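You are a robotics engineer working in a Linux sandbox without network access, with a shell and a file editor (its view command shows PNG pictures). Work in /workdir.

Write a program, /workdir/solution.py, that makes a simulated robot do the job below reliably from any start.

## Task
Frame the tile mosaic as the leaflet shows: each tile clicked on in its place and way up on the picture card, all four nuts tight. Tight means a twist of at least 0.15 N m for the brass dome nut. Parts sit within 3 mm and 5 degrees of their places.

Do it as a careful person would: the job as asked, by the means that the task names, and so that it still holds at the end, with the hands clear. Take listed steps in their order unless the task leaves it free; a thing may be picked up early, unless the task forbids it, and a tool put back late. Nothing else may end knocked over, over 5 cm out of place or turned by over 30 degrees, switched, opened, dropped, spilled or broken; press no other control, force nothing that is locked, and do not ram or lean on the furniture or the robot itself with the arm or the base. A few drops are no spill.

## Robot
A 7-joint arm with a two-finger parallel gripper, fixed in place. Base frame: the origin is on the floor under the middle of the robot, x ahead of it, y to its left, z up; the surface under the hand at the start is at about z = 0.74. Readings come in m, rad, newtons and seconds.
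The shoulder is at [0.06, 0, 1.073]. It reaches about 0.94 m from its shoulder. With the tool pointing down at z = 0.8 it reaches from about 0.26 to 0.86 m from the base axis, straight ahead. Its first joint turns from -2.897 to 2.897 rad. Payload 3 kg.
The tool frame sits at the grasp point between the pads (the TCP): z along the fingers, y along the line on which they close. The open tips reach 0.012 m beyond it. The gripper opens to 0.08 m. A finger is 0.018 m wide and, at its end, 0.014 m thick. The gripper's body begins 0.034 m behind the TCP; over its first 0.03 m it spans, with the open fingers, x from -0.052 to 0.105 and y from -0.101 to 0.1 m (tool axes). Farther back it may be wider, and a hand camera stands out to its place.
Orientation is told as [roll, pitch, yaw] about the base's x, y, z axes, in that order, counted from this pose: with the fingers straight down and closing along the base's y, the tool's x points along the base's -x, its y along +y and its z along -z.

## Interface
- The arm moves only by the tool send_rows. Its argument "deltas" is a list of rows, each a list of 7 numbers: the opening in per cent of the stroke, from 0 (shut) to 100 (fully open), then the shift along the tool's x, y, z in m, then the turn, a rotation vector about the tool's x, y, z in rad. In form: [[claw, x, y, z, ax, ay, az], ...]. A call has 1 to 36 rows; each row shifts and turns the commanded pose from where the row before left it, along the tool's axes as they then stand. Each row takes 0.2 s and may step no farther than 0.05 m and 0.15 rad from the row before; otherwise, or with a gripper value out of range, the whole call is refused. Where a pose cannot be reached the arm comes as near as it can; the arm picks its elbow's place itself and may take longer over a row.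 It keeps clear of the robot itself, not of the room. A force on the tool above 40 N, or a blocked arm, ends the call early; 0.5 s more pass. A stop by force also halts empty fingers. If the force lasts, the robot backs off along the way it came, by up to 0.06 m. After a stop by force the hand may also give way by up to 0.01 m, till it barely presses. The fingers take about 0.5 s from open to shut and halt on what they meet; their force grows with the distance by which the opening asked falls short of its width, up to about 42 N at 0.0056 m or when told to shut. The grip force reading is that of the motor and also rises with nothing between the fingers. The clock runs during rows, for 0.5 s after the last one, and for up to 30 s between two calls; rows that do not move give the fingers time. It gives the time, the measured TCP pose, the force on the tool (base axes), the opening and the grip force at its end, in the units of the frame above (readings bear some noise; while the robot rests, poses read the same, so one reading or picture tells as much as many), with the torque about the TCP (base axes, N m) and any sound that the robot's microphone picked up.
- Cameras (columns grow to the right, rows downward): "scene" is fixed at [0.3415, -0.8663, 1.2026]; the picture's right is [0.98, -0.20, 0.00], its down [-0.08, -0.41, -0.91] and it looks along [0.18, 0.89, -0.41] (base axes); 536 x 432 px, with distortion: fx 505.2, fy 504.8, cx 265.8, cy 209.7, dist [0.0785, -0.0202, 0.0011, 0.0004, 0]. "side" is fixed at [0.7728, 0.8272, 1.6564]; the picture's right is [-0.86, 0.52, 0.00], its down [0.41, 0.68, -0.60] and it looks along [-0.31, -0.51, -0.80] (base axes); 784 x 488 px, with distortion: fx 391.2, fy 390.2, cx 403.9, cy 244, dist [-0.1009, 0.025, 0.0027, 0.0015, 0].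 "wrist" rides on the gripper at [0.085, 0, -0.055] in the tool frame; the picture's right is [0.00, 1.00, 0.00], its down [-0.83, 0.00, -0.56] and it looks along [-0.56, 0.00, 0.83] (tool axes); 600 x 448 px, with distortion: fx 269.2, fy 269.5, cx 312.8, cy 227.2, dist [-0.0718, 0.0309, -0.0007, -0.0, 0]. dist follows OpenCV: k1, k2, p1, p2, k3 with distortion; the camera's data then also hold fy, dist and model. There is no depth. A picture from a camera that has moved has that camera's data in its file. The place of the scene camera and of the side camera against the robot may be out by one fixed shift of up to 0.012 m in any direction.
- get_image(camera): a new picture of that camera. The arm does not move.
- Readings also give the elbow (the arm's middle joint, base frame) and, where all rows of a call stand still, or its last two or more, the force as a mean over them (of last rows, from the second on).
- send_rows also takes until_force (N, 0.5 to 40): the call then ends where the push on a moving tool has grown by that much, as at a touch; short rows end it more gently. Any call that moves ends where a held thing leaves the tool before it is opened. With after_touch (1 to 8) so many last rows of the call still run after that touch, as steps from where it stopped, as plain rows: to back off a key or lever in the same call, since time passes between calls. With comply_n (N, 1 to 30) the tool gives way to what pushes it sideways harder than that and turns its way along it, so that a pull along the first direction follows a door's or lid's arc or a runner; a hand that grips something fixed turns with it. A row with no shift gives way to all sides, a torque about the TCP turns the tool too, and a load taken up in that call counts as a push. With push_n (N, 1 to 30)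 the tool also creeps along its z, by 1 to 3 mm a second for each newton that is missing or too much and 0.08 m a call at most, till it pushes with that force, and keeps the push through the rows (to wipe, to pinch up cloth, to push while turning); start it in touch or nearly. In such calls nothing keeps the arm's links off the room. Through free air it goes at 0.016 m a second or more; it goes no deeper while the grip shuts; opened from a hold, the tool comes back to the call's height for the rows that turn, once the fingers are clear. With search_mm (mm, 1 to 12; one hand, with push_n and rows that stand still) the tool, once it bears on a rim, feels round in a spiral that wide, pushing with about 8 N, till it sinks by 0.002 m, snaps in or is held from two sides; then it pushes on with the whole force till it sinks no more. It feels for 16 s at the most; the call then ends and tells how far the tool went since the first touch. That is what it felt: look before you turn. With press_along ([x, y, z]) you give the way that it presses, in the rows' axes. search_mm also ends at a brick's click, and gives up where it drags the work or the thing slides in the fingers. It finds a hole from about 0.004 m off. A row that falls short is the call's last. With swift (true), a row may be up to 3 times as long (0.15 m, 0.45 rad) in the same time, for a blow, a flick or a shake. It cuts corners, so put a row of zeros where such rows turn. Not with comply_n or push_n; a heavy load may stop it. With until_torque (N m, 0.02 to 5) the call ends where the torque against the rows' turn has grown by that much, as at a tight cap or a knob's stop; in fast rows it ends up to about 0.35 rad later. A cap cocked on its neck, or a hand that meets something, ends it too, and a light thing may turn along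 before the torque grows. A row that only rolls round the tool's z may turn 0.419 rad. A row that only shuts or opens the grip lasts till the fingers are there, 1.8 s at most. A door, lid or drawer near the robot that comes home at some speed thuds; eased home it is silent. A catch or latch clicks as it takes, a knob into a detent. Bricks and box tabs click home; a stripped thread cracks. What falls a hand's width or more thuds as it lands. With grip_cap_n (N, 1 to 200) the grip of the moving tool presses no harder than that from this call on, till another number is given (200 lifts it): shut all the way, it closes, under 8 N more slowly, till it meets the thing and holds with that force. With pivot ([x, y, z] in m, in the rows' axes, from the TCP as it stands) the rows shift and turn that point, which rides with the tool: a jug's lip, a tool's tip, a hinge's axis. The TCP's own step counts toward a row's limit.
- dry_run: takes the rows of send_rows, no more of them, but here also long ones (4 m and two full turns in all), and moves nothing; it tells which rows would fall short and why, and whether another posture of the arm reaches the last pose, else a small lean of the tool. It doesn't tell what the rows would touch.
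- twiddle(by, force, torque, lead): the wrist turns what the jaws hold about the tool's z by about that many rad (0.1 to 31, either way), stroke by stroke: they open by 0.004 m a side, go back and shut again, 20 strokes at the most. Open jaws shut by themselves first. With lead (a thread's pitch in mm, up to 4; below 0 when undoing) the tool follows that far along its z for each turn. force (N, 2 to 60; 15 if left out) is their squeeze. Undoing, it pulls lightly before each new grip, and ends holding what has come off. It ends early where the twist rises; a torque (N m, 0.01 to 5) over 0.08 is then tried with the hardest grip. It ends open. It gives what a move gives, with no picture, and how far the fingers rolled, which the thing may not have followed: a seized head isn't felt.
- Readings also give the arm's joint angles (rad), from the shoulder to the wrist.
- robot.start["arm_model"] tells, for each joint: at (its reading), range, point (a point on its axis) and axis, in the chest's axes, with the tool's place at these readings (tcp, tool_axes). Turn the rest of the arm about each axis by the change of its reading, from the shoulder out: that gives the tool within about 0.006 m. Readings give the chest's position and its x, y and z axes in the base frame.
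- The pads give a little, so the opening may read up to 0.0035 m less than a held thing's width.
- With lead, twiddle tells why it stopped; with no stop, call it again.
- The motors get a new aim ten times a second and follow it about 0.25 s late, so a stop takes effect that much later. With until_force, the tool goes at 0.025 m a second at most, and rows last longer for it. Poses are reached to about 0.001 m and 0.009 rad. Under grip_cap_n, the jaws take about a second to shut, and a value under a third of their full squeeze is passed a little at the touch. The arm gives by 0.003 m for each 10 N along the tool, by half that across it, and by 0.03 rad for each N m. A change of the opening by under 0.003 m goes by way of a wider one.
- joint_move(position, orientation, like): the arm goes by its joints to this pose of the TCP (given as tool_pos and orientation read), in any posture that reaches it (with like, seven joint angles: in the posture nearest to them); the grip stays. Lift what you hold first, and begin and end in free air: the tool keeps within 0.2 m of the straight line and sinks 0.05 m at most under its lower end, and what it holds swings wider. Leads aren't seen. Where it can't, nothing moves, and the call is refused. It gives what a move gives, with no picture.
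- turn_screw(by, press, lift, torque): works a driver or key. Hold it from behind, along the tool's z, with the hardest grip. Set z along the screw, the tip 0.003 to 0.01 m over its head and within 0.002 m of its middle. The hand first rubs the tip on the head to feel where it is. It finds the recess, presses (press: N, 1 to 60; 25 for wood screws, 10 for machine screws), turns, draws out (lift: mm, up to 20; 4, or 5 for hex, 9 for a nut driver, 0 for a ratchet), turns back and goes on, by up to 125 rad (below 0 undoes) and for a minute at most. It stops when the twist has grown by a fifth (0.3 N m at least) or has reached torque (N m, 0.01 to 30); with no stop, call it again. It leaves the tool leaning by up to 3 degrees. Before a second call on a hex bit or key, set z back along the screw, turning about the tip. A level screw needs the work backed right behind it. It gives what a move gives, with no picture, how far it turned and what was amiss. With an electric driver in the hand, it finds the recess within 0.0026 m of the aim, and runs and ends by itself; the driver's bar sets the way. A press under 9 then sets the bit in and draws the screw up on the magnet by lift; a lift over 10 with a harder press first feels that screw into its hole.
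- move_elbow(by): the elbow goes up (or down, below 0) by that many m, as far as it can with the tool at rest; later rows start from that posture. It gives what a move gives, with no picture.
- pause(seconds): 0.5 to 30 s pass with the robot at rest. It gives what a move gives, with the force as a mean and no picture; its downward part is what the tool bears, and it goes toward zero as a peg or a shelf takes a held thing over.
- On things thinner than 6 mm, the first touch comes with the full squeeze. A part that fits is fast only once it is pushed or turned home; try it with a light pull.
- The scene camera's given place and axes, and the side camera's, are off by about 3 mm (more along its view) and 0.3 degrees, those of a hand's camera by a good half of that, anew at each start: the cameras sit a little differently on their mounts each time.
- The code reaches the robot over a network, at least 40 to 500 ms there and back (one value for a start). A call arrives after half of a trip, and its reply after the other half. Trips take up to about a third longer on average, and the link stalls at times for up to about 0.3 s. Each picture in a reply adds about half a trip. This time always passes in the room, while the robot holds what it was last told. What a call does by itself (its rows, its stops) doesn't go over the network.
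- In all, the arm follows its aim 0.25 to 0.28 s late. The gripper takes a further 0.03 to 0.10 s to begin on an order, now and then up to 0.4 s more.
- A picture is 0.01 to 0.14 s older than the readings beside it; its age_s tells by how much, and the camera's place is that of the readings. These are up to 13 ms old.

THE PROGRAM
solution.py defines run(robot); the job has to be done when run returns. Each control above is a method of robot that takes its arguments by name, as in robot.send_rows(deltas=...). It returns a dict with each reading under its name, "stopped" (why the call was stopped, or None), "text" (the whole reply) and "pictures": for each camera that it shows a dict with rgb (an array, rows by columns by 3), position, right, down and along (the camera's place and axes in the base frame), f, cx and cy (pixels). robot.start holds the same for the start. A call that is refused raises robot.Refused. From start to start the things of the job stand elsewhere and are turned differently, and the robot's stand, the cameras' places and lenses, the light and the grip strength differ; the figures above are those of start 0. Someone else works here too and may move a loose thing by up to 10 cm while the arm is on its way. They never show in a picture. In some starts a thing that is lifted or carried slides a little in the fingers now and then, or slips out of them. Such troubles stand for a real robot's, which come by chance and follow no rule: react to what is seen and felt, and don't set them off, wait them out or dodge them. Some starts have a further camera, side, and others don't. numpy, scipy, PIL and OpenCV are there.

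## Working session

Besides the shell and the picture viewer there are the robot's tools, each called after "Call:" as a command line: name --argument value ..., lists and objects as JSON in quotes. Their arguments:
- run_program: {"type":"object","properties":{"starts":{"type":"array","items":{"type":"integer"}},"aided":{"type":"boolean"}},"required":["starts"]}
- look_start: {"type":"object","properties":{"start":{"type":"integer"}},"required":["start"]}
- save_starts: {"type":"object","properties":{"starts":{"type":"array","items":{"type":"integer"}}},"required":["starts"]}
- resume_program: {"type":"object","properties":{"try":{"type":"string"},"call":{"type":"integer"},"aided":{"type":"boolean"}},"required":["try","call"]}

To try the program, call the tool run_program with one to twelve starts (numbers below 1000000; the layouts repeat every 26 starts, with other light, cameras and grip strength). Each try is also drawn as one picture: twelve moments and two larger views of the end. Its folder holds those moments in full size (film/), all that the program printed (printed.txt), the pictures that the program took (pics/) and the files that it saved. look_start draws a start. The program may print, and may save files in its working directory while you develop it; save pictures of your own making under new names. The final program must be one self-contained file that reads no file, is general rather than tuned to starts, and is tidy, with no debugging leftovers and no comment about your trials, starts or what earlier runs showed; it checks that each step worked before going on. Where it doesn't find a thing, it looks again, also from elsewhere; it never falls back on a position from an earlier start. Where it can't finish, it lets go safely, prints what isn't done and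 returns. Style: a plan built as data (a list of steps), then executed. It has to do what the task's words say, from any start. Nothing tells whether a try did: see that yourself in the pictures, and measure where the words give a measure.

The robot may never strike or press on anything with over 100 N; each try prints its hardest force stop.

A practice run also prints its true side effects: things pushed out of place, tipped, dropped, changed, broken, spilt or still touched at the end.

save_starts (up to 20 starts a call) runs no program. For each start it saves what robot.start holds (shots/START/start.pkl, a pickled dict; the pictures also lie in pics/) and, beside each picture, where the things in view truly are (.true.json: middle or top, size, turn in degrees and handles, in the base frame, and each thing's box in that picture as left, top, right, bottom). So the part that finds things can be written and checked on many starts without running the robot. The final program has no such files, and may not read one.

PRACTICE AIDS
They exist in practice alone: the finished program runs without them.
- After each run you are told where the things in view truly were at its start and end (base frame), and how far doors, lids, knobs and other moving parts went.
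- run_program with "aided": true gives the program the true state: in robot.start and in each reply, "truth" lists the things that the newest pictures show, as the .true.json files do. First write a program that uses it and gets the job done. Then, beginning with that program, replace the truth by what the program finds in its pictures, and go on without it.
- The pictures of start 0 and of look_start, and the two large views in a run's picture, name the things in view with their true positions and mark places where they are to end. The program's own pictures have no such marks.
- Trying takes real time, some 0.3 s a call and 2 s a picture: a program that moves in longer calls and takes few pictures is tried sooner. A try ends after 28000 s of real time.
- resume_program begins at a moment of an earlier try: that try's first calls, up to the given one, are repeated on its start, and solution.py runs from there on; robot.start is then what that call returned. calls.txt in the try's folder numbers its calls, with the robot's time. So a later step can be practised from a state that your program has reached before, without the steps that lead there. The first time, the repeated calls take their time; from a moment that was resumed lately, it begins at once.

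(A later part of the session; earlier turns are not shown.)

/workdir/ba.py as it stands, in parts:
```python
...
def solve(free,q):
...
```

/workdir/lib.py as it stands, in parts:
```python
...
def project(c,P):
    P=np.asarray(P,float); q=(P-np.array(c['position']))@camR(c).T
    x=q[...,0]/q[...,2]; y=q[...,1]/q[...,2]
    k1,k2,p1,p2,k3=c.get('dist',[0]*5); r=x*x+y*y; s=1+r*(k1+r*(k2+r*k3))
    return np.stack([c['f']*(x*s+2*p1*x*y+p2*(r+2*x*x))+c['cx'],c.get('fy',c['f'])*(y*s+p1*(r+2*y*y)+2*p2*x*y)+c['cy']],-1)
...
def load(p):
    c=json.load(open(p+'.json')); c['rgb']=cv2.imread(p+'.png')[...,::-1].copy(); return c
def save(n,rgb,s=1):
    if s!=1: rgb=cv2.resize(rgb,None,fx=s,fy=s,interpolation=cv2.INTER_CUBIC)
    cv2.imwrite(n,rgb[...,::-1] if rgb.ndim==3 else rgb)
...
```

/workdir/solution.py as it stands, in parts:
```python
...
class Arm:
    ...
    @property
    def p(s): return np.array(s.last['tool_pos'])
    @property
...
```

```bash
mkdir -p /workdir/src; cd /workdir/src; cat > a_base.py <<'E'
"""Frame the tile mosaic: click the tiles on as the picture card shows, lay the rails, tighten the nuts.

All seeing is done with the wrist camera. Things are spotted in top-down resamplings of its pictures and then
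measured by fitting their edges. Poses are 4 x 4 matrices; a part's origin is the middle of its underside.
"""
import itertools
from dataclasses import dataclass

import cv2
import numpy as np
from scipy.optimize import linear_sum_assignment
from scipy.spatial.transform import Rotation


# ---------------------------------------------------------------- geometry

def pose(position=(0, 0, 0), turn=(0, 0, 0)):
    """Pose from a position and a rotation vector or matrix."""
    result = np.eye(4)
    result[:3, :3] = turn if np.ndim(turn) == 2 else Rotation.from_rotvec(turn).as_matrix()
    result[:3, 3] = position
    return result


def flat_pose(x, y, z, yaw=0.0):
    return pose((x, y, z), (0, 0, yaw))


def nudge(change):
    return pose(change[:3], change[3:6])


def raised(frame, height):
    return pose((0, 0, height)) @ frame


def inverse(frame):
    return pose(-frame[:3, :3].T @ frame[:3, 3], frame[:3, :3].T)


def apply(frame, points):
    return np.asarray(points) @ frame[:3, :3].T + frame[:3, 3]


def turn_of(frame):
    return Rotation.from_matrix(frame[:3, :3]).as_rotvec()


def yaw_of(frame):
    return np.arctan2(frame[1, 0], frame[0, 0])


def tilt_of(frame):
    return np.arccos(np.clip(frame[2, 2], -1, 1))


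def wrap(angle, period=2 * np.pi):
    return (angle + period / 2) % period - period / 2


def apart(a, b):
    """Horizontal distance between two poses."""
    return np.hypot(*(a[:2, 3] - b[:2, 3]))


def unit(vectors):
    return vectors / (np.linalg.norm(vectors, axis=-1, keepdims=True) + 1e-12)


def lattice(*axes):
    """All combinations of the values given for each coordinate, one to a row."""
    return np.stack(np.meshgrid(*axes, indexing="ij"), -1).reshape(-1, len(axes))


def span(half, step):
    """Values a step apart from -half to half, with zero among them."""
    count = int(round(half / step))
    return np.arange(-count, count + 1) * step


# ---------------------------------------------------------------- the robot

SHOULDER = np.array([0.06, 0.0, 1.073])
ARM_LENGTH = 0.7194                 # shoulder to wrist, stretched
WRIST_BACK, WRIST_ASIDE = 0.207, 0.088
ROLL_RANGE = (-2.07, 3.64)          # of the hand about its axis, from where the camera faces the arm
TOOL_DOWN = np.diag([-1.0, 1.0, -1.0])
STROKE = 0.08
TIP, FINGER_WIDTH, FINGER_THICKNESS = 0.012, 0.018, 0.014
GIVE = np.array([0.00015, 0.00015, 0.0003])     # m per N
CAMERA_TILT = 0.597
CAMERA = pose((0.085, 0, -0.055), (0, -CAMERA_TILT, 0)) @ pose(turn=(0, 0, np.pi / 2))
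HAND = np.vstack([lattice([-0.035, 0.035], [-0.102, -0.05, 0, 0.05, 0.102], [-0.034, -0.11]),
                  lattice([-0.052, 0.07, 0.105], [-0.03, 0, 0.03], [-0.034, -0.08])])


# ---------------------------------------------------------------- the kit

TABLE_GUESS = 0.74
BOARD_SIZE = (0.39, 0.192, 0.012)
PITCH, STUD_SIDE, SEAT_HEIGHT, STUD_TOP = 0.066, 0.024, 0.018, 0.024
STUDS = [(PITCH * (column - 2), PITCH * (0.5 - row)) for row in range(2) for column in range(5)]
BOLT_X, BOLT_Y, BOLT_TOP = 0.184, 0.085, 0.041
BOLTS = [(-BOLT_X, -BOLT_Y), (BOLT_X, BOLT_Y), (BOLT_X, -BOLT_Y), (-BOLT_X, BOLT_Y)]
TILE_SIDE, TILE_HEIGHT = 0.05, 0.012
RAIL_WIDTH, RAIL_HEIGHT, HOLE_RADIUS = 0.022, 0.02, 0.004
NUT_PROFILE = [(0.0108, 0.0), (0.0108, 0.008), (0.0098, 0.0108), (0.0075, 0.0131), (0.004, 0.0146), (0.0, 0.015)]


def prism_edges(profile, width, step):
    """Samples on the edges of an anticlockwise (x, z) profile drawn out along y.

    Each holds a point, its tangent and the normals of the two faces that meet there.
    """
    corners = [np.array([x, 0, z]) for x, z in profile]
    across = np.array([0, 1.0, 0])
    samples = []

    def add(start, end, normal, other):
        length = np.linalg.norm(end - start)
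        for share in np.linspace(0.002 / length, 1 - 0.002 / length, max(2, int(length / step))):
            samples.append([start + share * (end - start), unit(end - start), normal, other])

    for before, here, after in zip(np.roll(corners, 1, 0), corners, np.roll(corners, -1, 0)):
        normal, previous = np.cross(across, unit(after - here)), np.cross(across, unit(here - before))
        for side in (-across, across):
            add(here + side * width / 2, after + side * width / 2, normal, side)
        if previous @ (after - here) < 0:
            add(here - across * width / 2, here + across * width / 2, normal, previous)
    return np.array(samples)


def block_edges(size, step):
    x, z = size[0] / 2, size[2]
    return prism_edges([(-x, 0), (x, 0), (x, z), (-x, z)], size[1], step)


def hole_edges(x, z, up):
    angles = np.linspace(0, 2 * np.pi, 16, endpoint=False)
    return np.array([[(x + HOLE_RADIUS * np.cos(a), HOLE_RADIUS * np.sin(a), z), (-np.sin(a), np.cos(a), 0),
                      (0, 0, up), (0, 0, -up)] for a in angles])


def moved_edges(frame, edges):
    moved = edges @ frame[:3, :3].T
    moved[:, 0] += frame[:3, 3]
    return moved


@dataclass(eq=False)
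class Kind:
    """A kind of part: its outer size, its solid as (centre, size) blocks, and its edges (None if it is round)."""
    name: str
    size: tuple
    blocks: list
    edges: np.ndarray
    grip_depth: float       # how far below its top the finger tips take it


def rail_kind(name, length, laps_low):
    end, step, half = length / 2, length / 2 - RAIL_WIDTH, RAIL_HEIGHT / 2
    profile = [(-end, 0), (end, 0), (end, half), (step, half), (step, RAIL_HEIGHT), (-step, RAIL_HEIGHT),
               (-step, half), (-end, half)]
    holes = [hole_edges(x, z, up) for x in (RAIL_WIDTH / 2 - end, end - RAIL_WIDTH / 2)
             for z, up in ((half, 1), (0, -1))]
    edges = np.vstack([prism_edges(profile, RAIL_WIDTH, 0.005)] + holes)
    if not laps_low:
        edges = moved_edges(pose((0, 0, RAIL_HEIGHT), (np.pi, 0, 0)), edges)
    blocks = [((0, 0, half), (2 * step, RAIL_WIDTH, RAIL_HEIGHT)),
              ((0, 0, half / 2 if laps_low else 1.5 * half), (length, RAIL_WIDTH, half))]
    return Kind(name, (length, RAIL_WIDTH, RAIL_HEIGHT), blocks, edges, 0.012)


TILE_SIZE = (TILE_SIDE, TILE_SIDE, TILE_HEIGHT)
TILE = Kind("tile", TILE_SIZE, [((0, 0, TILE_HEIGHT / 2), TILE_SIZE)], block_edges(TILE_SIZE, 0.003), 0.008)
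LONG_RAIL = rail_kind("long rail", BOARD_SIZE[0], laps_low=True)
SHORT_RAIL = rail_kind("short rail", BOARD_SIZE[1], laps_low=False)
RAILS = (LONG_RAIL, SHORT_RAIL)
NUT = Kind("nut", (0.022, 0.022, 0.015), [((0, 0, 0.007), (0.02, 0.02, 0.014))], None, 0.012)
NUT_SKIN = np.array([(r * np.cos(a), r * np.sin(a), z) for r, z in NUT_PROFILE
                     for a in np.linspace(0, 2 * np.pi, 72, endpoint=False)])
BOARD_EDGES = block_edges(BOARD_SIZE, 0.008)
STUD_EDGES = block_edges((STUD_SIDE, STUD_SIDE, STUD_TOP - SEAT_HEIGHT), 0.004)


@dataclass(eq=False)
class Part:
    """A part and its pose. A tile also has, for each cell of the card, its likeness and the yaw that goes with it."""
    kind: Kind
    pose: np.ndarray
    quality: float = 1.0
    likeness: np.ndarray = None
    yaws: np.ndarray = None

    def solid(self):
        return [(self.pose @ pose(centre), np.array(size) / 2) for centre, size in self.kind.blocks]

    def middle(self):
        return apply(self.pose, (0, 0, self.kind.size[2] / 2))


def distance_to(solid, points):
    """Distance of each point from the nearest of the (pose, half size) blocks."""
    nearest = np.full(np.shape(points)[:-1], 1.0)
    for frame, half in solid:
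        outside = np.maximum(np.abs(apply(inverse(frame), points)) - half, 0)
        nearest = np.minimum(nearest, np.linalg.norm(outside, axis=-1))
    return nearest


def hidden_by(solid, eye, points):
    """Which of the points lie behind one of the blocks, as seen from the eye."""
    hidden = np.zeros(len(points), bool)
    for frame, half in solid:
        local = inverse(frame)
        start = apply(local, eye)
        way = apply(local, points) - start + 1e-12
        low, high = (0.0004 - half - start) / way, (half - 0.0004 - start) / way
        enter, leave = np.minimum(low, high).max(1), np.maximum(low, high).min(1)
        hidden |= (enter < leave) & (enter < 1) & (leave > 0)
    return hidden


E
cat > b_view.py <<'E'
# ---------------------------------------------------------------- pictures

class Eye:
    """Calibration of the wrist camera: its true mount, and the shift of its reported place against the tool's."""

    def __init__(self):
        self.mount = CAMERA
        self.shifts = []
        self.shift = np.zeros(3)

    def view(self, picture, reading):
        view = View(self, picture, reading["width"])
        self.shifts.append((view.reported @ inverse(CAMERA))[:3, 3] - reading["tool_pos"])
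        self.shift = np.median(self.shifts, axis=0)
        return view


def read_pixels(image, pixels):
    """The image, interpolated at pixel coordinates of any shape."""
    flat = np.clip(pixels, -1e4, 1e4).reshape(-1, 2).astype(np.float32)
    padded = np.pad(flat, ((0, -len(flat) % 1024), (0, 0))).reshape(-1, 1024, 2)
    values = cv2.remap(image, padded, None, cv2.INTER_LINEAR, borderMode=cv2.BORDER_REPLICATE)
    return values.reshape(-1, *image.shape[2:])[:len(flat)].reshape(pixels.shape[:-1] + image.shape[2:])


class View:
    """One picture of the wrist camera."""

    def __init__(self, eye, picture, opening):
        self.eye = eye
        self.rgb = np.asarray(picture["rgb"], np.float32)
        u, _, vt = np.linalg.svd(np.array([picture["right"], picture["down"], picture["along"]], float).T)
        self.reported = pose(picture["position"], u @ vt)
        self.focal = np.array([picture["f"], picture.get("fy", picture["f"])])
        self.centre = np.array([picture["cx"], picture["cy"]])
        self.distortion = np.array(picture.get("dist", np.zeros(5)), float)
        smooth = cv2.GaussianBlur(16 * np.sqrt(self.rgb), (0, 0), 0.6)
        self.slopes = [cv2.Scharr(smooth, -1, dx, 1 - dx, scale=1 / 32) for dx in (1, 0)]
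        self.clear = self.clear_of_hand(opening)

    @property
    def tool(self):
        return pose(-self.eye.shift) @ self.reported @ inverse(CAMERA)

    @property
    def camera(self):
        return self.tool @ self.eye.mount

    def clear_of_hand(self, opening):
        """Mask of the pixels that neither the fingers nor the gripper's body cover."""
        mask = np.zeros(self.rgb.shape[:2], np.uint8)
        mask[3:-3, 4:-3] = 1
        to_camera = inverse(self.eye.mount)
        inner = opening / 2
        pieces = [lattice([-0.0105, 0.0105], [inner - 0.0005, inner + 0.016], [0.0135, -0.011]),
                  np.vstack([lattice([-0.0105, 0.0105], [inner + 0.003, inner + 0.016], [-0.009]),
                             lattice([-0.012, 0.012], [inner + 0.004, inner + 0.028], [-0.024, -0.04])])]
        for piece, side in itertools.product(pieces, (1, -1)):
            corners = self.pixels(apply(to_camera, piece * (1, side, 1)))
            cv2.fillConvexPoly(mask, cv2.convexHull(np.round(corners).astype(np.int32)), 0)
        mask[int(self.pixels(apply(to_camera, (0.022, 0, -0.034)))[1]):] = 0
        return mask

    def pixels(self, points):
        """Pixels of points given in the camera's frame."""
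        depth = np.maximum(points[..., 2], 1e-3)
        x, y = points[..., 0] / depth, points[..., 1] / depth
        k1, k2, p1, p2, k3 = self.distortion
        r = np.minimum(x * x + y * y, 4.0)
        scale = 1 + r * (k1 + r * (k2 + r * k3))
        bent = [x * scale + 2 * p1 * x * y + p2 * (r + 2 * x * x), y * scale + p1 * (r + 2 * y * y) + 2 * p2 * x * y]
        return np.stack(bent, -1) * self.focal + self.centre

    def project(self, points):
        return self.pixels(apply(inverse(self.camera), points))

    def shows(self, pixels):
        return read_pixels(self.clear, np.round(pixels)) > 0

    def sees(self, points):
        return self.shows(self.project(points))

    def colours(self, points, step):
        """Colours at points about a step apart, and which of the points are in sight."""
        pixels = self.project(points)
        seen = self.shows(pixels)
        ranges = np.linalg.norm(points[seen] - self.camera[:3, 3], axis=-1)
        spacing = step * self.focal[0] / np.median(ranges) if seen.any() else 1.0
        image = cv2.GaussianBlur(self.rgb, (0, 0), 0.4 * spacing) if spacing > 1.3 else self.rgb
        return read_pixels(image, pixels), seen

    def ray(self, pixels):
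        """Directions, in the base frame, of the rays through pixels."""
        matrix = np.array([[self.focal[0], 0, self.centre[0]], [0, self.focal[1], self.centre[1]], [0, 0, 1]])
        ideal = cv2.undistortPoints(np.array(pixels, float).reshape(-1, 1, 2), matrix, self.distortion)[:, 0]
        return unit(np.c_[ideal, np.ones(len(ideal))]) @ self.camera[:3, :3].T


def plane(frame, xs, ys, z):
    """A raster of points at height z in the frame; its rows go with y and its columns with x."""
    return apply(frame, lattice(ys, xs, [z])[:, [1, 0, 2]]).reshape(len(ys), len(xs), 3)


# ---------------------------------------------------------------- measuring by edges

def outline(view, edges, to_camera, solid=(), creases=True):
    """The edge samples of a body that the view shows: points in the body's frame and their normals in the picture.

    The solid, in the body's frame too, hides what lies behind it. Without edges the body is a nut.
    """
    eye = inverse(to_camera)[:3, 3]
    if edges is None:
        angles = np.linspace(0, 2 * np.pi, 48, endpoint=False)
        normals = np.c_[np.cos(angles), np.sin(angles)]
        points = NUT_SKIN[np.argmax(view.pixels(apply(to_camera, NUT_SKIN)) @ normals.T, axis=0)]
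    else:
        facing = np.einsum("nfk,nk->nf", edges[:, 2:], unit(eye - edges[:, 0]))
        wanted = (facing.max(1) > 0.03) & ((facing.min(1) < 0.03) | (creases & (facing.min(1) > 0.25)))
        points, tangents = edges[wanted, 0], edges[wanted, 1]
        along = unit(view.pixels(apply(to_camera, points + 1e-4 * tangents)) - view.pixels(apply(to_camera, points)))
        normals = along[:, ::-1] * (1, -1)
    if not len(points):
        return points, normals
    keep = view.shows(view.pixels(apply(to_camera, points))) & ~hidden_by(solid, eye, points)
    return points[keep], normals[keep]


def edge_strength(view, pixels, normals):
    """How sharply the colour changes along the normals."""
    along = normals[..., ::-1] * (1, -1)
    slope = sum(read_pixels(image, pixels + side * along) * normals[..., axis, None]
                for side in (-1.2, 0, 1.2) for axis, image in enumerate(view.slopes))
    return np.linalg.norm(slope, axis=-1) / 3


def nearest_edges(view, pixels, normals, reach):
    """For each pixel the offset along its normal to the best edge within reach, and whether there is one."""
    offsets = np.linspace(-1, 1, 25) * reach[:, None]
    strength = edge_strength(view, pixels[:, None] + offsets[..., None] * normals[:, None], normals[:, None])
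    peaks = (strength[:, 1:-1] >= strength[:, :-2]) & (strength[:, 1:-1] > strength[:, 2:])
    merit = peaks * strength[:, 1:-1] * np.exp(-1.5 * np.linspace(-1, 1, 25)[1:-1] ** 2)
    rows, best = np.arange(len(pixels)), merit.argmax(1) + 1
    near = np.clip(strength - 0.7 * strength[rows, best, None], 0, None)
    near *= np.abs(offsets - offsets[rows, best, None]) < 1.3
    offset = (near * offsets).sum(1) / (near.sum(1) + 1e-9)
    found = (merit.max(1) > 0) & (strength[rows, best] > 3.0)
    return offset, found & view.shows(pixels + offset[:, None] * normals)


def fit_edges(views, edges, to_camera, spread, reaches, solid=()):
    """The parameters that lay a body's edges on those in the views, and the share of them that is confirmed.

    to_camera(parameters, view) is the body's pose in that camera; spread is each parameter's prior deviation from 0;
    reaches are the distances, in m, over which edges are sought in one round after the other.
    """
    spread = np.array(spread, float)
    free = np.flatnonzero(spread)
    values, support = np.zeros(len(spread)), 0.0
    for reach in reaches:
        matches, sought = [], 0
        for view in views:
            frame = to_camera(values, view)
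            points, normals = outline(view, edges, frame, solid, creases=reach < 0.002)
            if len(points):
                seen = apply(frame, points)
                pixels = view.pixels(seen)
                window = np.maximum(reach * view.focal[0] / seen[:, 2], 2.0)
                offset, found = nearest_edges(view, pixels, normals, window)
                target = (pixels * normals).sum(1) + offset
                matches.append((view, points[found], normals[found], target[found], window[found]))
                sought += len(points)
        if sum(len(match[1]) for match in matches) < 12:
            return values, 0.0

        def misses(trial):
            return np.concatenate([(view.pixels(apply(to_camera(trial, view), points)) * normals).sum(1) - target
                                   for view, points, normals, target, _ in matches])

        scale = 0.25 * np.concatenate([match[4] for match in matches])
        for _ in range(4):
            miss = misses(values)
            slopes = np.array([(misses(values + 1e-5 * step) - miss) / 1e-5 for step in np.eye(len(values))[free]]).T
            weighted = slopes.T / (1 + (miss / scale) ** 2)
            values[free] -= np.linalg.solve(weighted @ slopes + np.diag(spread[free] ** -2),
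                                            weighted @ miss + values[free] / spread[free] ** 2)
        support = np.sum(np.abs(misses(values)) < 1.0) / sought
    return values, support


LYING = (0.004, 0.004, 0, 0, 0, 0.1)
LOOSE = (0.004, 0.004, 0.004, 0.1, 0.1, 0.1)


def measure(views, part, spread=LYING, others=(), reaches=(0.004, 0.003, 0.0015, 0.001)):
    """The part with its pose fitted to the views; its quality is the share of its edges that they confirm."""
    local = inverse(part.pose)
    own = [part] if part.kind in RAILS else []
    solid = [(local @ frame, half) for other in [*own, *others] for frame, half in other.solid()]
    if part.kind is NUT:
        spread = (*spread[:3], 0, 0, 0)
    change, support = fit_edges(views, part.kind.edges, lambda x, view: inverse(view.camera) @ part.pose @ nudge(x),
                                spread, reaches, solid)
    return Part(part.kind, part.pose @ nudge(change), support, part.likeness, part.yaws)


E
cat > c_spot.py <<'E'
# ---------------------------------------------------------------- spotting things

CELL = 0.002    # raster of the top-down resamplings


def box_mean(image, width, height=None):
    return cv2.blur(image, (int(width) | 1, int(height or width) | 1), borderType=cv2.BORDER_CONSTANT)


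def disc(radius):
    return (np.hypot(*np.meshgrid(span(np.ceil(radius), 1), span(np.ceil(radius), 1))) <= radius).astype(np.uint8)


def peaks(score, floor, radius):
    """Rows and columns of the local maxima above the floor, best first."""
    score = score.copy()
    while score.max() > floor:
        row, column = np.unravel_index(score.argmax(), score.shape)
        yield row, column
        cv2.circle(score, (int(column), int(row)), int(radius), float(floor), -1)


def tint(rgb):
    """Colours as log red over green, log green over blue and log green."""
    logs = np.log(np.maximum(rgb, 0) + 8)
    return np.stack([logs[..., 0] - logs[..., 1], logs[..., 1] - logs[..., 2], logs[..., 1]], -1)


def spot_board(view):
    """The board's pose by its ten light studs, its y pointing away from the robot; None unless all are in sight."""
    step = 0.003
    xs, ys = view.camera[0, 3] + span(0.6, step), view.camera[1, 3] + span(0.6, step)
    points = plane(np.eye(4), xs, ys, TABLE_GUESS + STUD_TOP)
    rgb, seen = view.colours(points, step)
    light = np.log(rgb.min(-1) + 8)
    inner, middle, outer = (box_mean(light, side) for side in (5, 9, 15))
    response = np.minimum(inner - (225 * outer - 81 * middle) / 144, 0.5) * seen
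    response = cv2.dilate(response.astype(np.float32), disc(1))
    best, board = 0.2, None
    for yaw in np.radians(np.arange(0, 180, 1.5)):
        shifts = np.round(apply(flat_pose(0, 0, 0, yaw), np.c_[STUDS, np.zeros(10)]) / step).astype(int)
        layers = np.array([np.roll(response, (-dy, -dx), (0, 1)) for dx, dy, _ in shifts])
        score = np.minimum(layers.mean(0), 2 * layers.min(0)).astype(np.float32)
        score = cv2.blur(score, (3, 3))
        if score.max() > best:
            best = score.max()
            x, y, _ = points[np.unravel_index(score.argmax(), score.shape)]
            away = (x - SHOULDER[0]) * -np.sin(yaw) + y * np.cos(yaw) > 0
            board = flat_pose(x, y, TABLE_GUESS, yaw if away else yaw - np.pi)
    return board


def read_card(view):
    """The ten cells of the picture card as small upright images, row by row; None if its grey panel is not in sight."""
    side, rim = 33, 4
    panel = lattice(np.arange(2 * side) + 0.5, np.arange(5 * side) + 0.5).reshape(2 * side, 5 * side, 2)[..., ::-1]
    from_middle = np.abs(panel % side - side / 2).max(-1)
    light = cv2.GaussianBlur(view.rgb.min(-1), (0, 0), 0.7)
    to_camera = view.camera[:3, :3]
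    best, cells = 3.0, None
    for level in np.arange(50, 200, 8):
        dark = cv2.morphologyEx((light < level).astype(np.uint8), cv2.MORPH_OPEN, disc(1))
        for contour in cv2.findContours(dark, cv2.RETR_LIST, cv2.CHAIN_APPROX_NONE)[0]:
            if cv2.contourArea(contour) < 8000 or not view.shows(contour[:, 0]).all():
                continue
            rays = view.ray(contour[:, 0]) @ to_camera
            hull = cv2.convexHull((view.focal[0] * rays[:, :2] / rays[:, 2:]).astype(np.float32))
            corners = cv2.approxPolyDP(hull, 0.03 * cv2.arcLength(hull, True), True)[:, 0]
            if len(corners) != 4 or cv2.contourArea(corners) < 0.9 * cv2.contourArea(hull):
                continue
            corners = upright_corners(np.c_[corners / view.focal[0], np.ones(4)], to_camera)
            mapping = cv2.getPerspectiveTransform(np.float32([(0, 0), (5, 0), (5, 2), (0, 2)]) * side, corners)
            ideal = cv2.perspectiveTransform(panel.astype(np.float32), mapping)
            image = read_pixels(cv2.GaussianBlur(view.rgb, (0, 0), 0.6), view.pixels(np.dstack([ideal, np.ones(ideal.shape[:2])])))
            gaps = (from_middle > side / 2 - rim + 1) & (box_mean(np.ones(from_middle.shape), 3) > 0.99)
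            unlike = np.linalg.norm(tint(image) - np.median(tint(image)[gaps], axis=0), axis=-1)
            inside = (unlike * (from_middle < side / 2 - rim - 1)).reshape(2, side, 5, side).mean((1, 3))
            contrast = inside.min() / unlike[gaps].mean()
            if contrast > best:
                best = contrast
                cells = [image[r * side + rim:(r + 1) * side - rim, c * side + rim:(c + 1) * side - rim]
                         for r in range(2) for c in range(5)]
    return cells


def upright_corners(rays, to_base):
    """The four rays to an upright rectangle, as ideal picture points from its top left corner clockwise."""
    if np.cross(rays[1] - rays[0], rays[2] - rays[1])[2] < 0:
        rays = rays[::-1]
    heights = unit(rays @ to_base.T)[:, 2]
    first = np.argmax(heights + np.roll(heights, -1))
    return np.roll(rays, -first, axis=0)[:, :2].astype(np.float32)


class TileMatcher:
    """Compares patches of a top-down resampling with the card's cells, turned every way."""
    REACH = 16
    YAWS = np.radians(np.arange(0, 360, 6))

    def __init__(self, cells):
        offsets = lattice(span(self.REACH, 1), span(self.REACH, 1))[:, ::-1]
        middle = (len(cells[0]) - 1) / 2
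        masks, patterns = [], []
        for yaw in self.YAWS:
            local = offsets @ flat_pose(0, 0, 0, yaw)[:2, :2]
            mask = np.abs(local).max(1) < middle - 0.4
            turned = np.array([read_pixels(np.sqrt(cell), middle + local * (1, -1)) for cell in cells])
            turned = (turned - turned[:, mask].mean(1, keepdims=True)) * mask[:, None]
            masks.append(mask)
            patterns.append(unit(turned.reshape(len(cells), -1)))
        self.masks, self.patterns = np.float32(masks), np.float32(patterns)
        self.hues = np.array([self.hue(np.sqrt(cell).mean((0, 1))) for cell in cells])

    @staticmethod
    def hue(colour):
        return colour / colour.mean(-1, keepdims=True) - 1

    def compare(self, rgb, rows, columns):
        """Likeness of the patches round these raster points, by point, yaw and cell."""
        padded = np.pad(np.sqrt(np.maximum(rgb, 0)), [(self.REACH, self.REACH)] * 2 + [(0, 0)], "edge")
        windows = np.lib.stride_tricks.sliding_window_view(padded, (2 * self.REACH + 1,) * 2, (0, 1))
        patches = windows[rows, columns].reshape(len(rows), 3, -1)
        counts = self.masks.sum(1)
        means = patches @ self.masks.T / counts
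        energy = (patches ** 2).sum(1) @ self.masks.T - (means ** 2).sum(1) * counts
        product = patches.transpose(0, 2, 1).reshape(len(rows), -1) @ self.patterns.reshape(-1, patches[0].size).T
        pattern = product.reshape(len(rows), len(self.YAWS), -1) / np.sqrt(np.maximum(energy, 0) + 0.3 * counts)[..., None]
        hue = self.hue(means.mean(2) + 1e-3)
        return pattern - 0.3 * np.linalg.norm(hue[:, None] - self.hues, axis=-1)[:, None]

    def spot(self, rgb, allowed):
        """(row, column, likeness for each cell, yaw for each cell) of every tile in the allowed part of the raster."""
        roots = np.sqrt(np.maximum(rgb, 0))
        busy = (box_mean(roots ** 2, 13) - box_mean(roots, 13) ** 2).sum(-1) > 2.0
        rows, columns = 2 * np.array(np.nonzero((busy & allowed)[::2, ::2]))
        score = np.zeros(allowed.shape, np.float32)
        for start in range(0, len(rows), 2000):
            chunk = rows[start:start + 2000], columns[start:start + 2000]
            score[chunk] = self.compare(rgb, *chunk).max((1, 2))
        for row, column in peaks(score, 0.5, 20):
            near = np.clip(lattice(span(2, 1), span(2, 1)).astype(int) + (row, column), 0, np.array(score.shape) - 1)
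            likeness = self.compare(rgb, *near.T)
            best = likeness.max((1, 2)).argmax()
            yield *near[best], likeness[best].max(0), self.YAWS[likeness[best].argmax(0)]


def spot_rails(tints, seen):
    """(kind, row, column, yaw, score) of the brown bars in a raster of tints, taken against the table's."""
    brown = np.exp(-(((tints[..., 0] - 0.38) / 0.19) ** 2 + ((tints[..., 1] - 0.27) / 0.3) ** 2) ** 2)
    brown = np.float32(brown * (tints[..., 2] < -0.12) * seen)
    labels = cv2.connectedComponents(cv2.dilate(np.uint8(box_mean(brown, 5) > 0.6), disc(5)))[1]
    for label in range(1, labels.max() + 1):
        spots = np.argwhere(labels == label)
        middle, reach = (spots.min(0) + spots.max(0)) / 2, int(np.hypot(*np.ptp(spots, axis=0)) / 2) + 10
        piece = brown * (labels == label)
        while piece.sum() > 500:
            found = best_bar(piece, np.float32(seen), middle, reach)
            if found[4] < 0.62:
                break
            yield found
            kind, row, column, yaw, _ = found
            bar = cv2.boxPoints(((float(column), float(row)), (kind.size[0] / CELL + 8, 17), float(np.degrees(yaw))))
            cv2.fillConvexPoly(piece, np.round(bar).astype(np.int32), 0)


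def best_bar(brown, seen, middle, reach):
    best = (None, 0, 0, 0, 0)
    for yaw in np.radians(np.arange(0, 180, 1.5)):
        turn = flat_pose(0, 0, 0, yaw)[:2, :2]
        to_raster = np.c_[turn, middle[::-1] - turn @ (reach, reach)]
        level, sight = (cv2.warpAffine(image, to_raster, (2 * reach + 1,) * 2, flags=cv2.INTER_LINEAR | cv2.WARP_INVERSE_MAP)
                        for image in (brown, seen))
        beyond = box_mean(level + 1 - sight, 7, 7)
        core = cv2.GaussianBlur(level, (1, 17), 0, sigmaY=3)
        for kind in RAILS:
            cells = kind.size[0] / CELL
            ends = np.maximum(*(np.roll(beyond, side * int(cells / 2 + 6), 1) for side in (1, -1)))
            score = box_mean(core, cells, 1) - 0.35 * ends + (0.06 if kind is LONG_RAIL else 0)
            if score.max() > best[4]:
                row, column = np.unravel_index(score.argmax(), score.shape)
                best = (kind, *(to_raster @ (column, row, 1))[::-1], yaw, score.max())
    return best


def spot_nuts(tints, allowed):
    """(row, column, score) of the brass discs in a raster of tints, taken against the table's."""
    brass = np.clip((tints[..., 1] - 0.2) / 0.3, 0, 1) * (tints[..., 0] > -0.1) * (tints[..., 0] < 0.45 * tints[..., 1])
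    inner = np.pad(disc(5), 7).astype(np.float32)
    ring = (disc(12) - np.pad(disc(8), 4)).astype(np.float32)
    score = cv2.filter2D(np.float32(brass), -1, inner / inner.sum() - 2 * ring / ring.sum()) * allowed
    for row, column in peaks(score, 0.45, 9):
        yield row, column, score[row, column]


E
cat > ../mk.sh <<'E'
#!/bin/bash
# builds solution.py (with dev hooks unless "final")
cd /workdir; cat src/[a-y]_*.py > core.py
if [ "$1" == final ]; then cp core.py solution.py; else cat core.py src/z_dev.py $1 > solution.py; fi
E
chmod +x ../mk.sh; touch z_dev.py; cd ..; ./mk.sh; cat > t1.py <<'E'
from core import *
import lib,glob,pickle,time
np.set_printoptions(precision=4,suppress=True,linewidth=200)
print(CAMERA)
for f in sorted(glob.glob('runs/007*/data.pkl')):
    eye=Eye(); V=[eye.view(c,r) for _,r,c in pickle.load(open(f,'rb'))]
    t=time.time(); B=[spot_board(v) for v in V]
    print(f,[None if b is None else np.r_[b[:2,3],yaw_of(b)] for b in B],round(time.time()-t,1))
def V(p,w):
    c=lib.load(p); return View(Eye(),c,w)
v=V('runs/003_start0/pics/026_wrist',0.08); t=time.time(); cells=read_card(v); print(cells is not None,time.time()-t)
ims=[]
for p,w in (('runs/004_start0/pics/035_wrist',.08),('runs/005_start0/pics/017_wrist',.049),('runs/006_start0/pics/209_wrist',.0207)):
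    v=V(p,w); im=v.rgb.copy(); cs=cv2.findContours(v.clear,cv2.RETR_LIST,1)[0]; cv2.drawContours(im,cs,-1,(255,0,0),1); ims.append(im[224:])
lib.save('v/a.png',np.hstack(ims).astype(np.uint8))
E
python3 t1.py
```

```text
[[ 0.     -0.827  -0.5622  0.085 ]
 [ 1.      0.      0.      0.    ]
 [ 0.     -0.5622  0.827  -0.055 ]
 [ 0.      0.      0.      1.    ]]
runs/007_start1/data.pkl [array([ 0.5261,  0.1038, -1.597 ]), array([ 0.5264,  0.0994, -1.597 ]), array([ 0.5258,  0.0973, -1.597 ]), array([ 0.751 , -0.2618, -2.9583])] 3.1
runs/007_start15/data.pkl [array([ 0.4623,  0.1035, -1.4399]), array([ 0.6729,  0.0969, -1.5708]), array([ 0.6739,  0.1017, -1.597 ]), None] 2.8
runs/007_start17/data.pkl [array([ 0.3707,  0.438 , -0.7854]), array([ 0.3684,  0.4416, -0.8116]), array([ 0.4431,  0.0411, -0.7592]), None] 2.8
runs/007_start18/data.pkl [array([ 0.5228,  0.0973, -1.5708]), array([ 0.6727,  0.046 , -1.597 ]), array([ 0.6745,  0.0453, -1.597 ]), array([ 0.5165, -0.0685, -1.6232])] 3.0
runs/007_start2/data.pkl [array([ 0.5138, -0.3744, -2.3562]), array([ 0.5147, -0.3729, -2.3562]), None, None] 2.9
runs/007_start5/data.pkl [array([ 0.5803,  0.2991, -0.8116]), array([ 0.5823,  0.2985, -0.7854]), array([ 0.4548,  0.1099, -0.733 ]), None] 3.0
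True 0.07807779312133789
```

View /workdir/v/a.png

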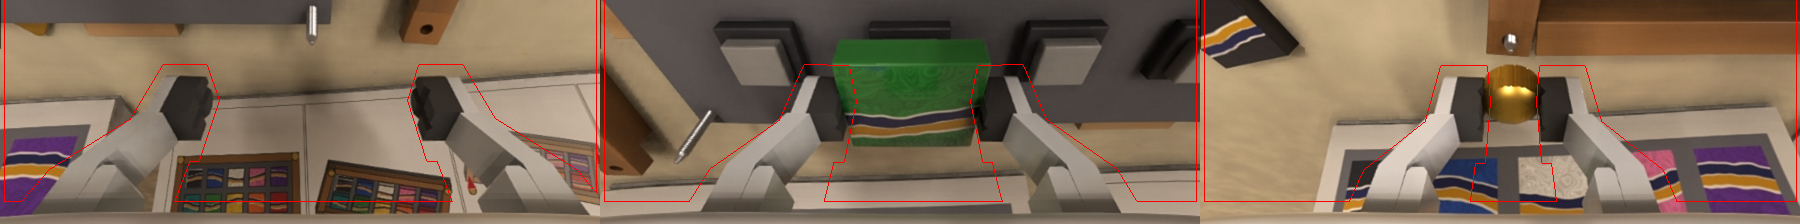

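```bash
cd /workdir && ls && cat mk.sh && wc -l src/*
```

```text
ba.py
core.py
ex_head.py
lib.py
mk.sh
montage.py
pics
q0.pkl
runs
shots
solution.py
src
start0
t1.py
v
#!/bin/bash
# builds solution.py (with dev hooks unless "final")
cd /workdir; cat src/[a-y]_*.py > core.py
if [ "$1" == final ]; then cp core.py solution.py; else cat core.py src/z_dev.py $1 > solution.py; fi
  223 src/a_base.py
  205 src/b_view.py
  194 src/c_spot.py
    0 src/z_dev.py
  622 total
```

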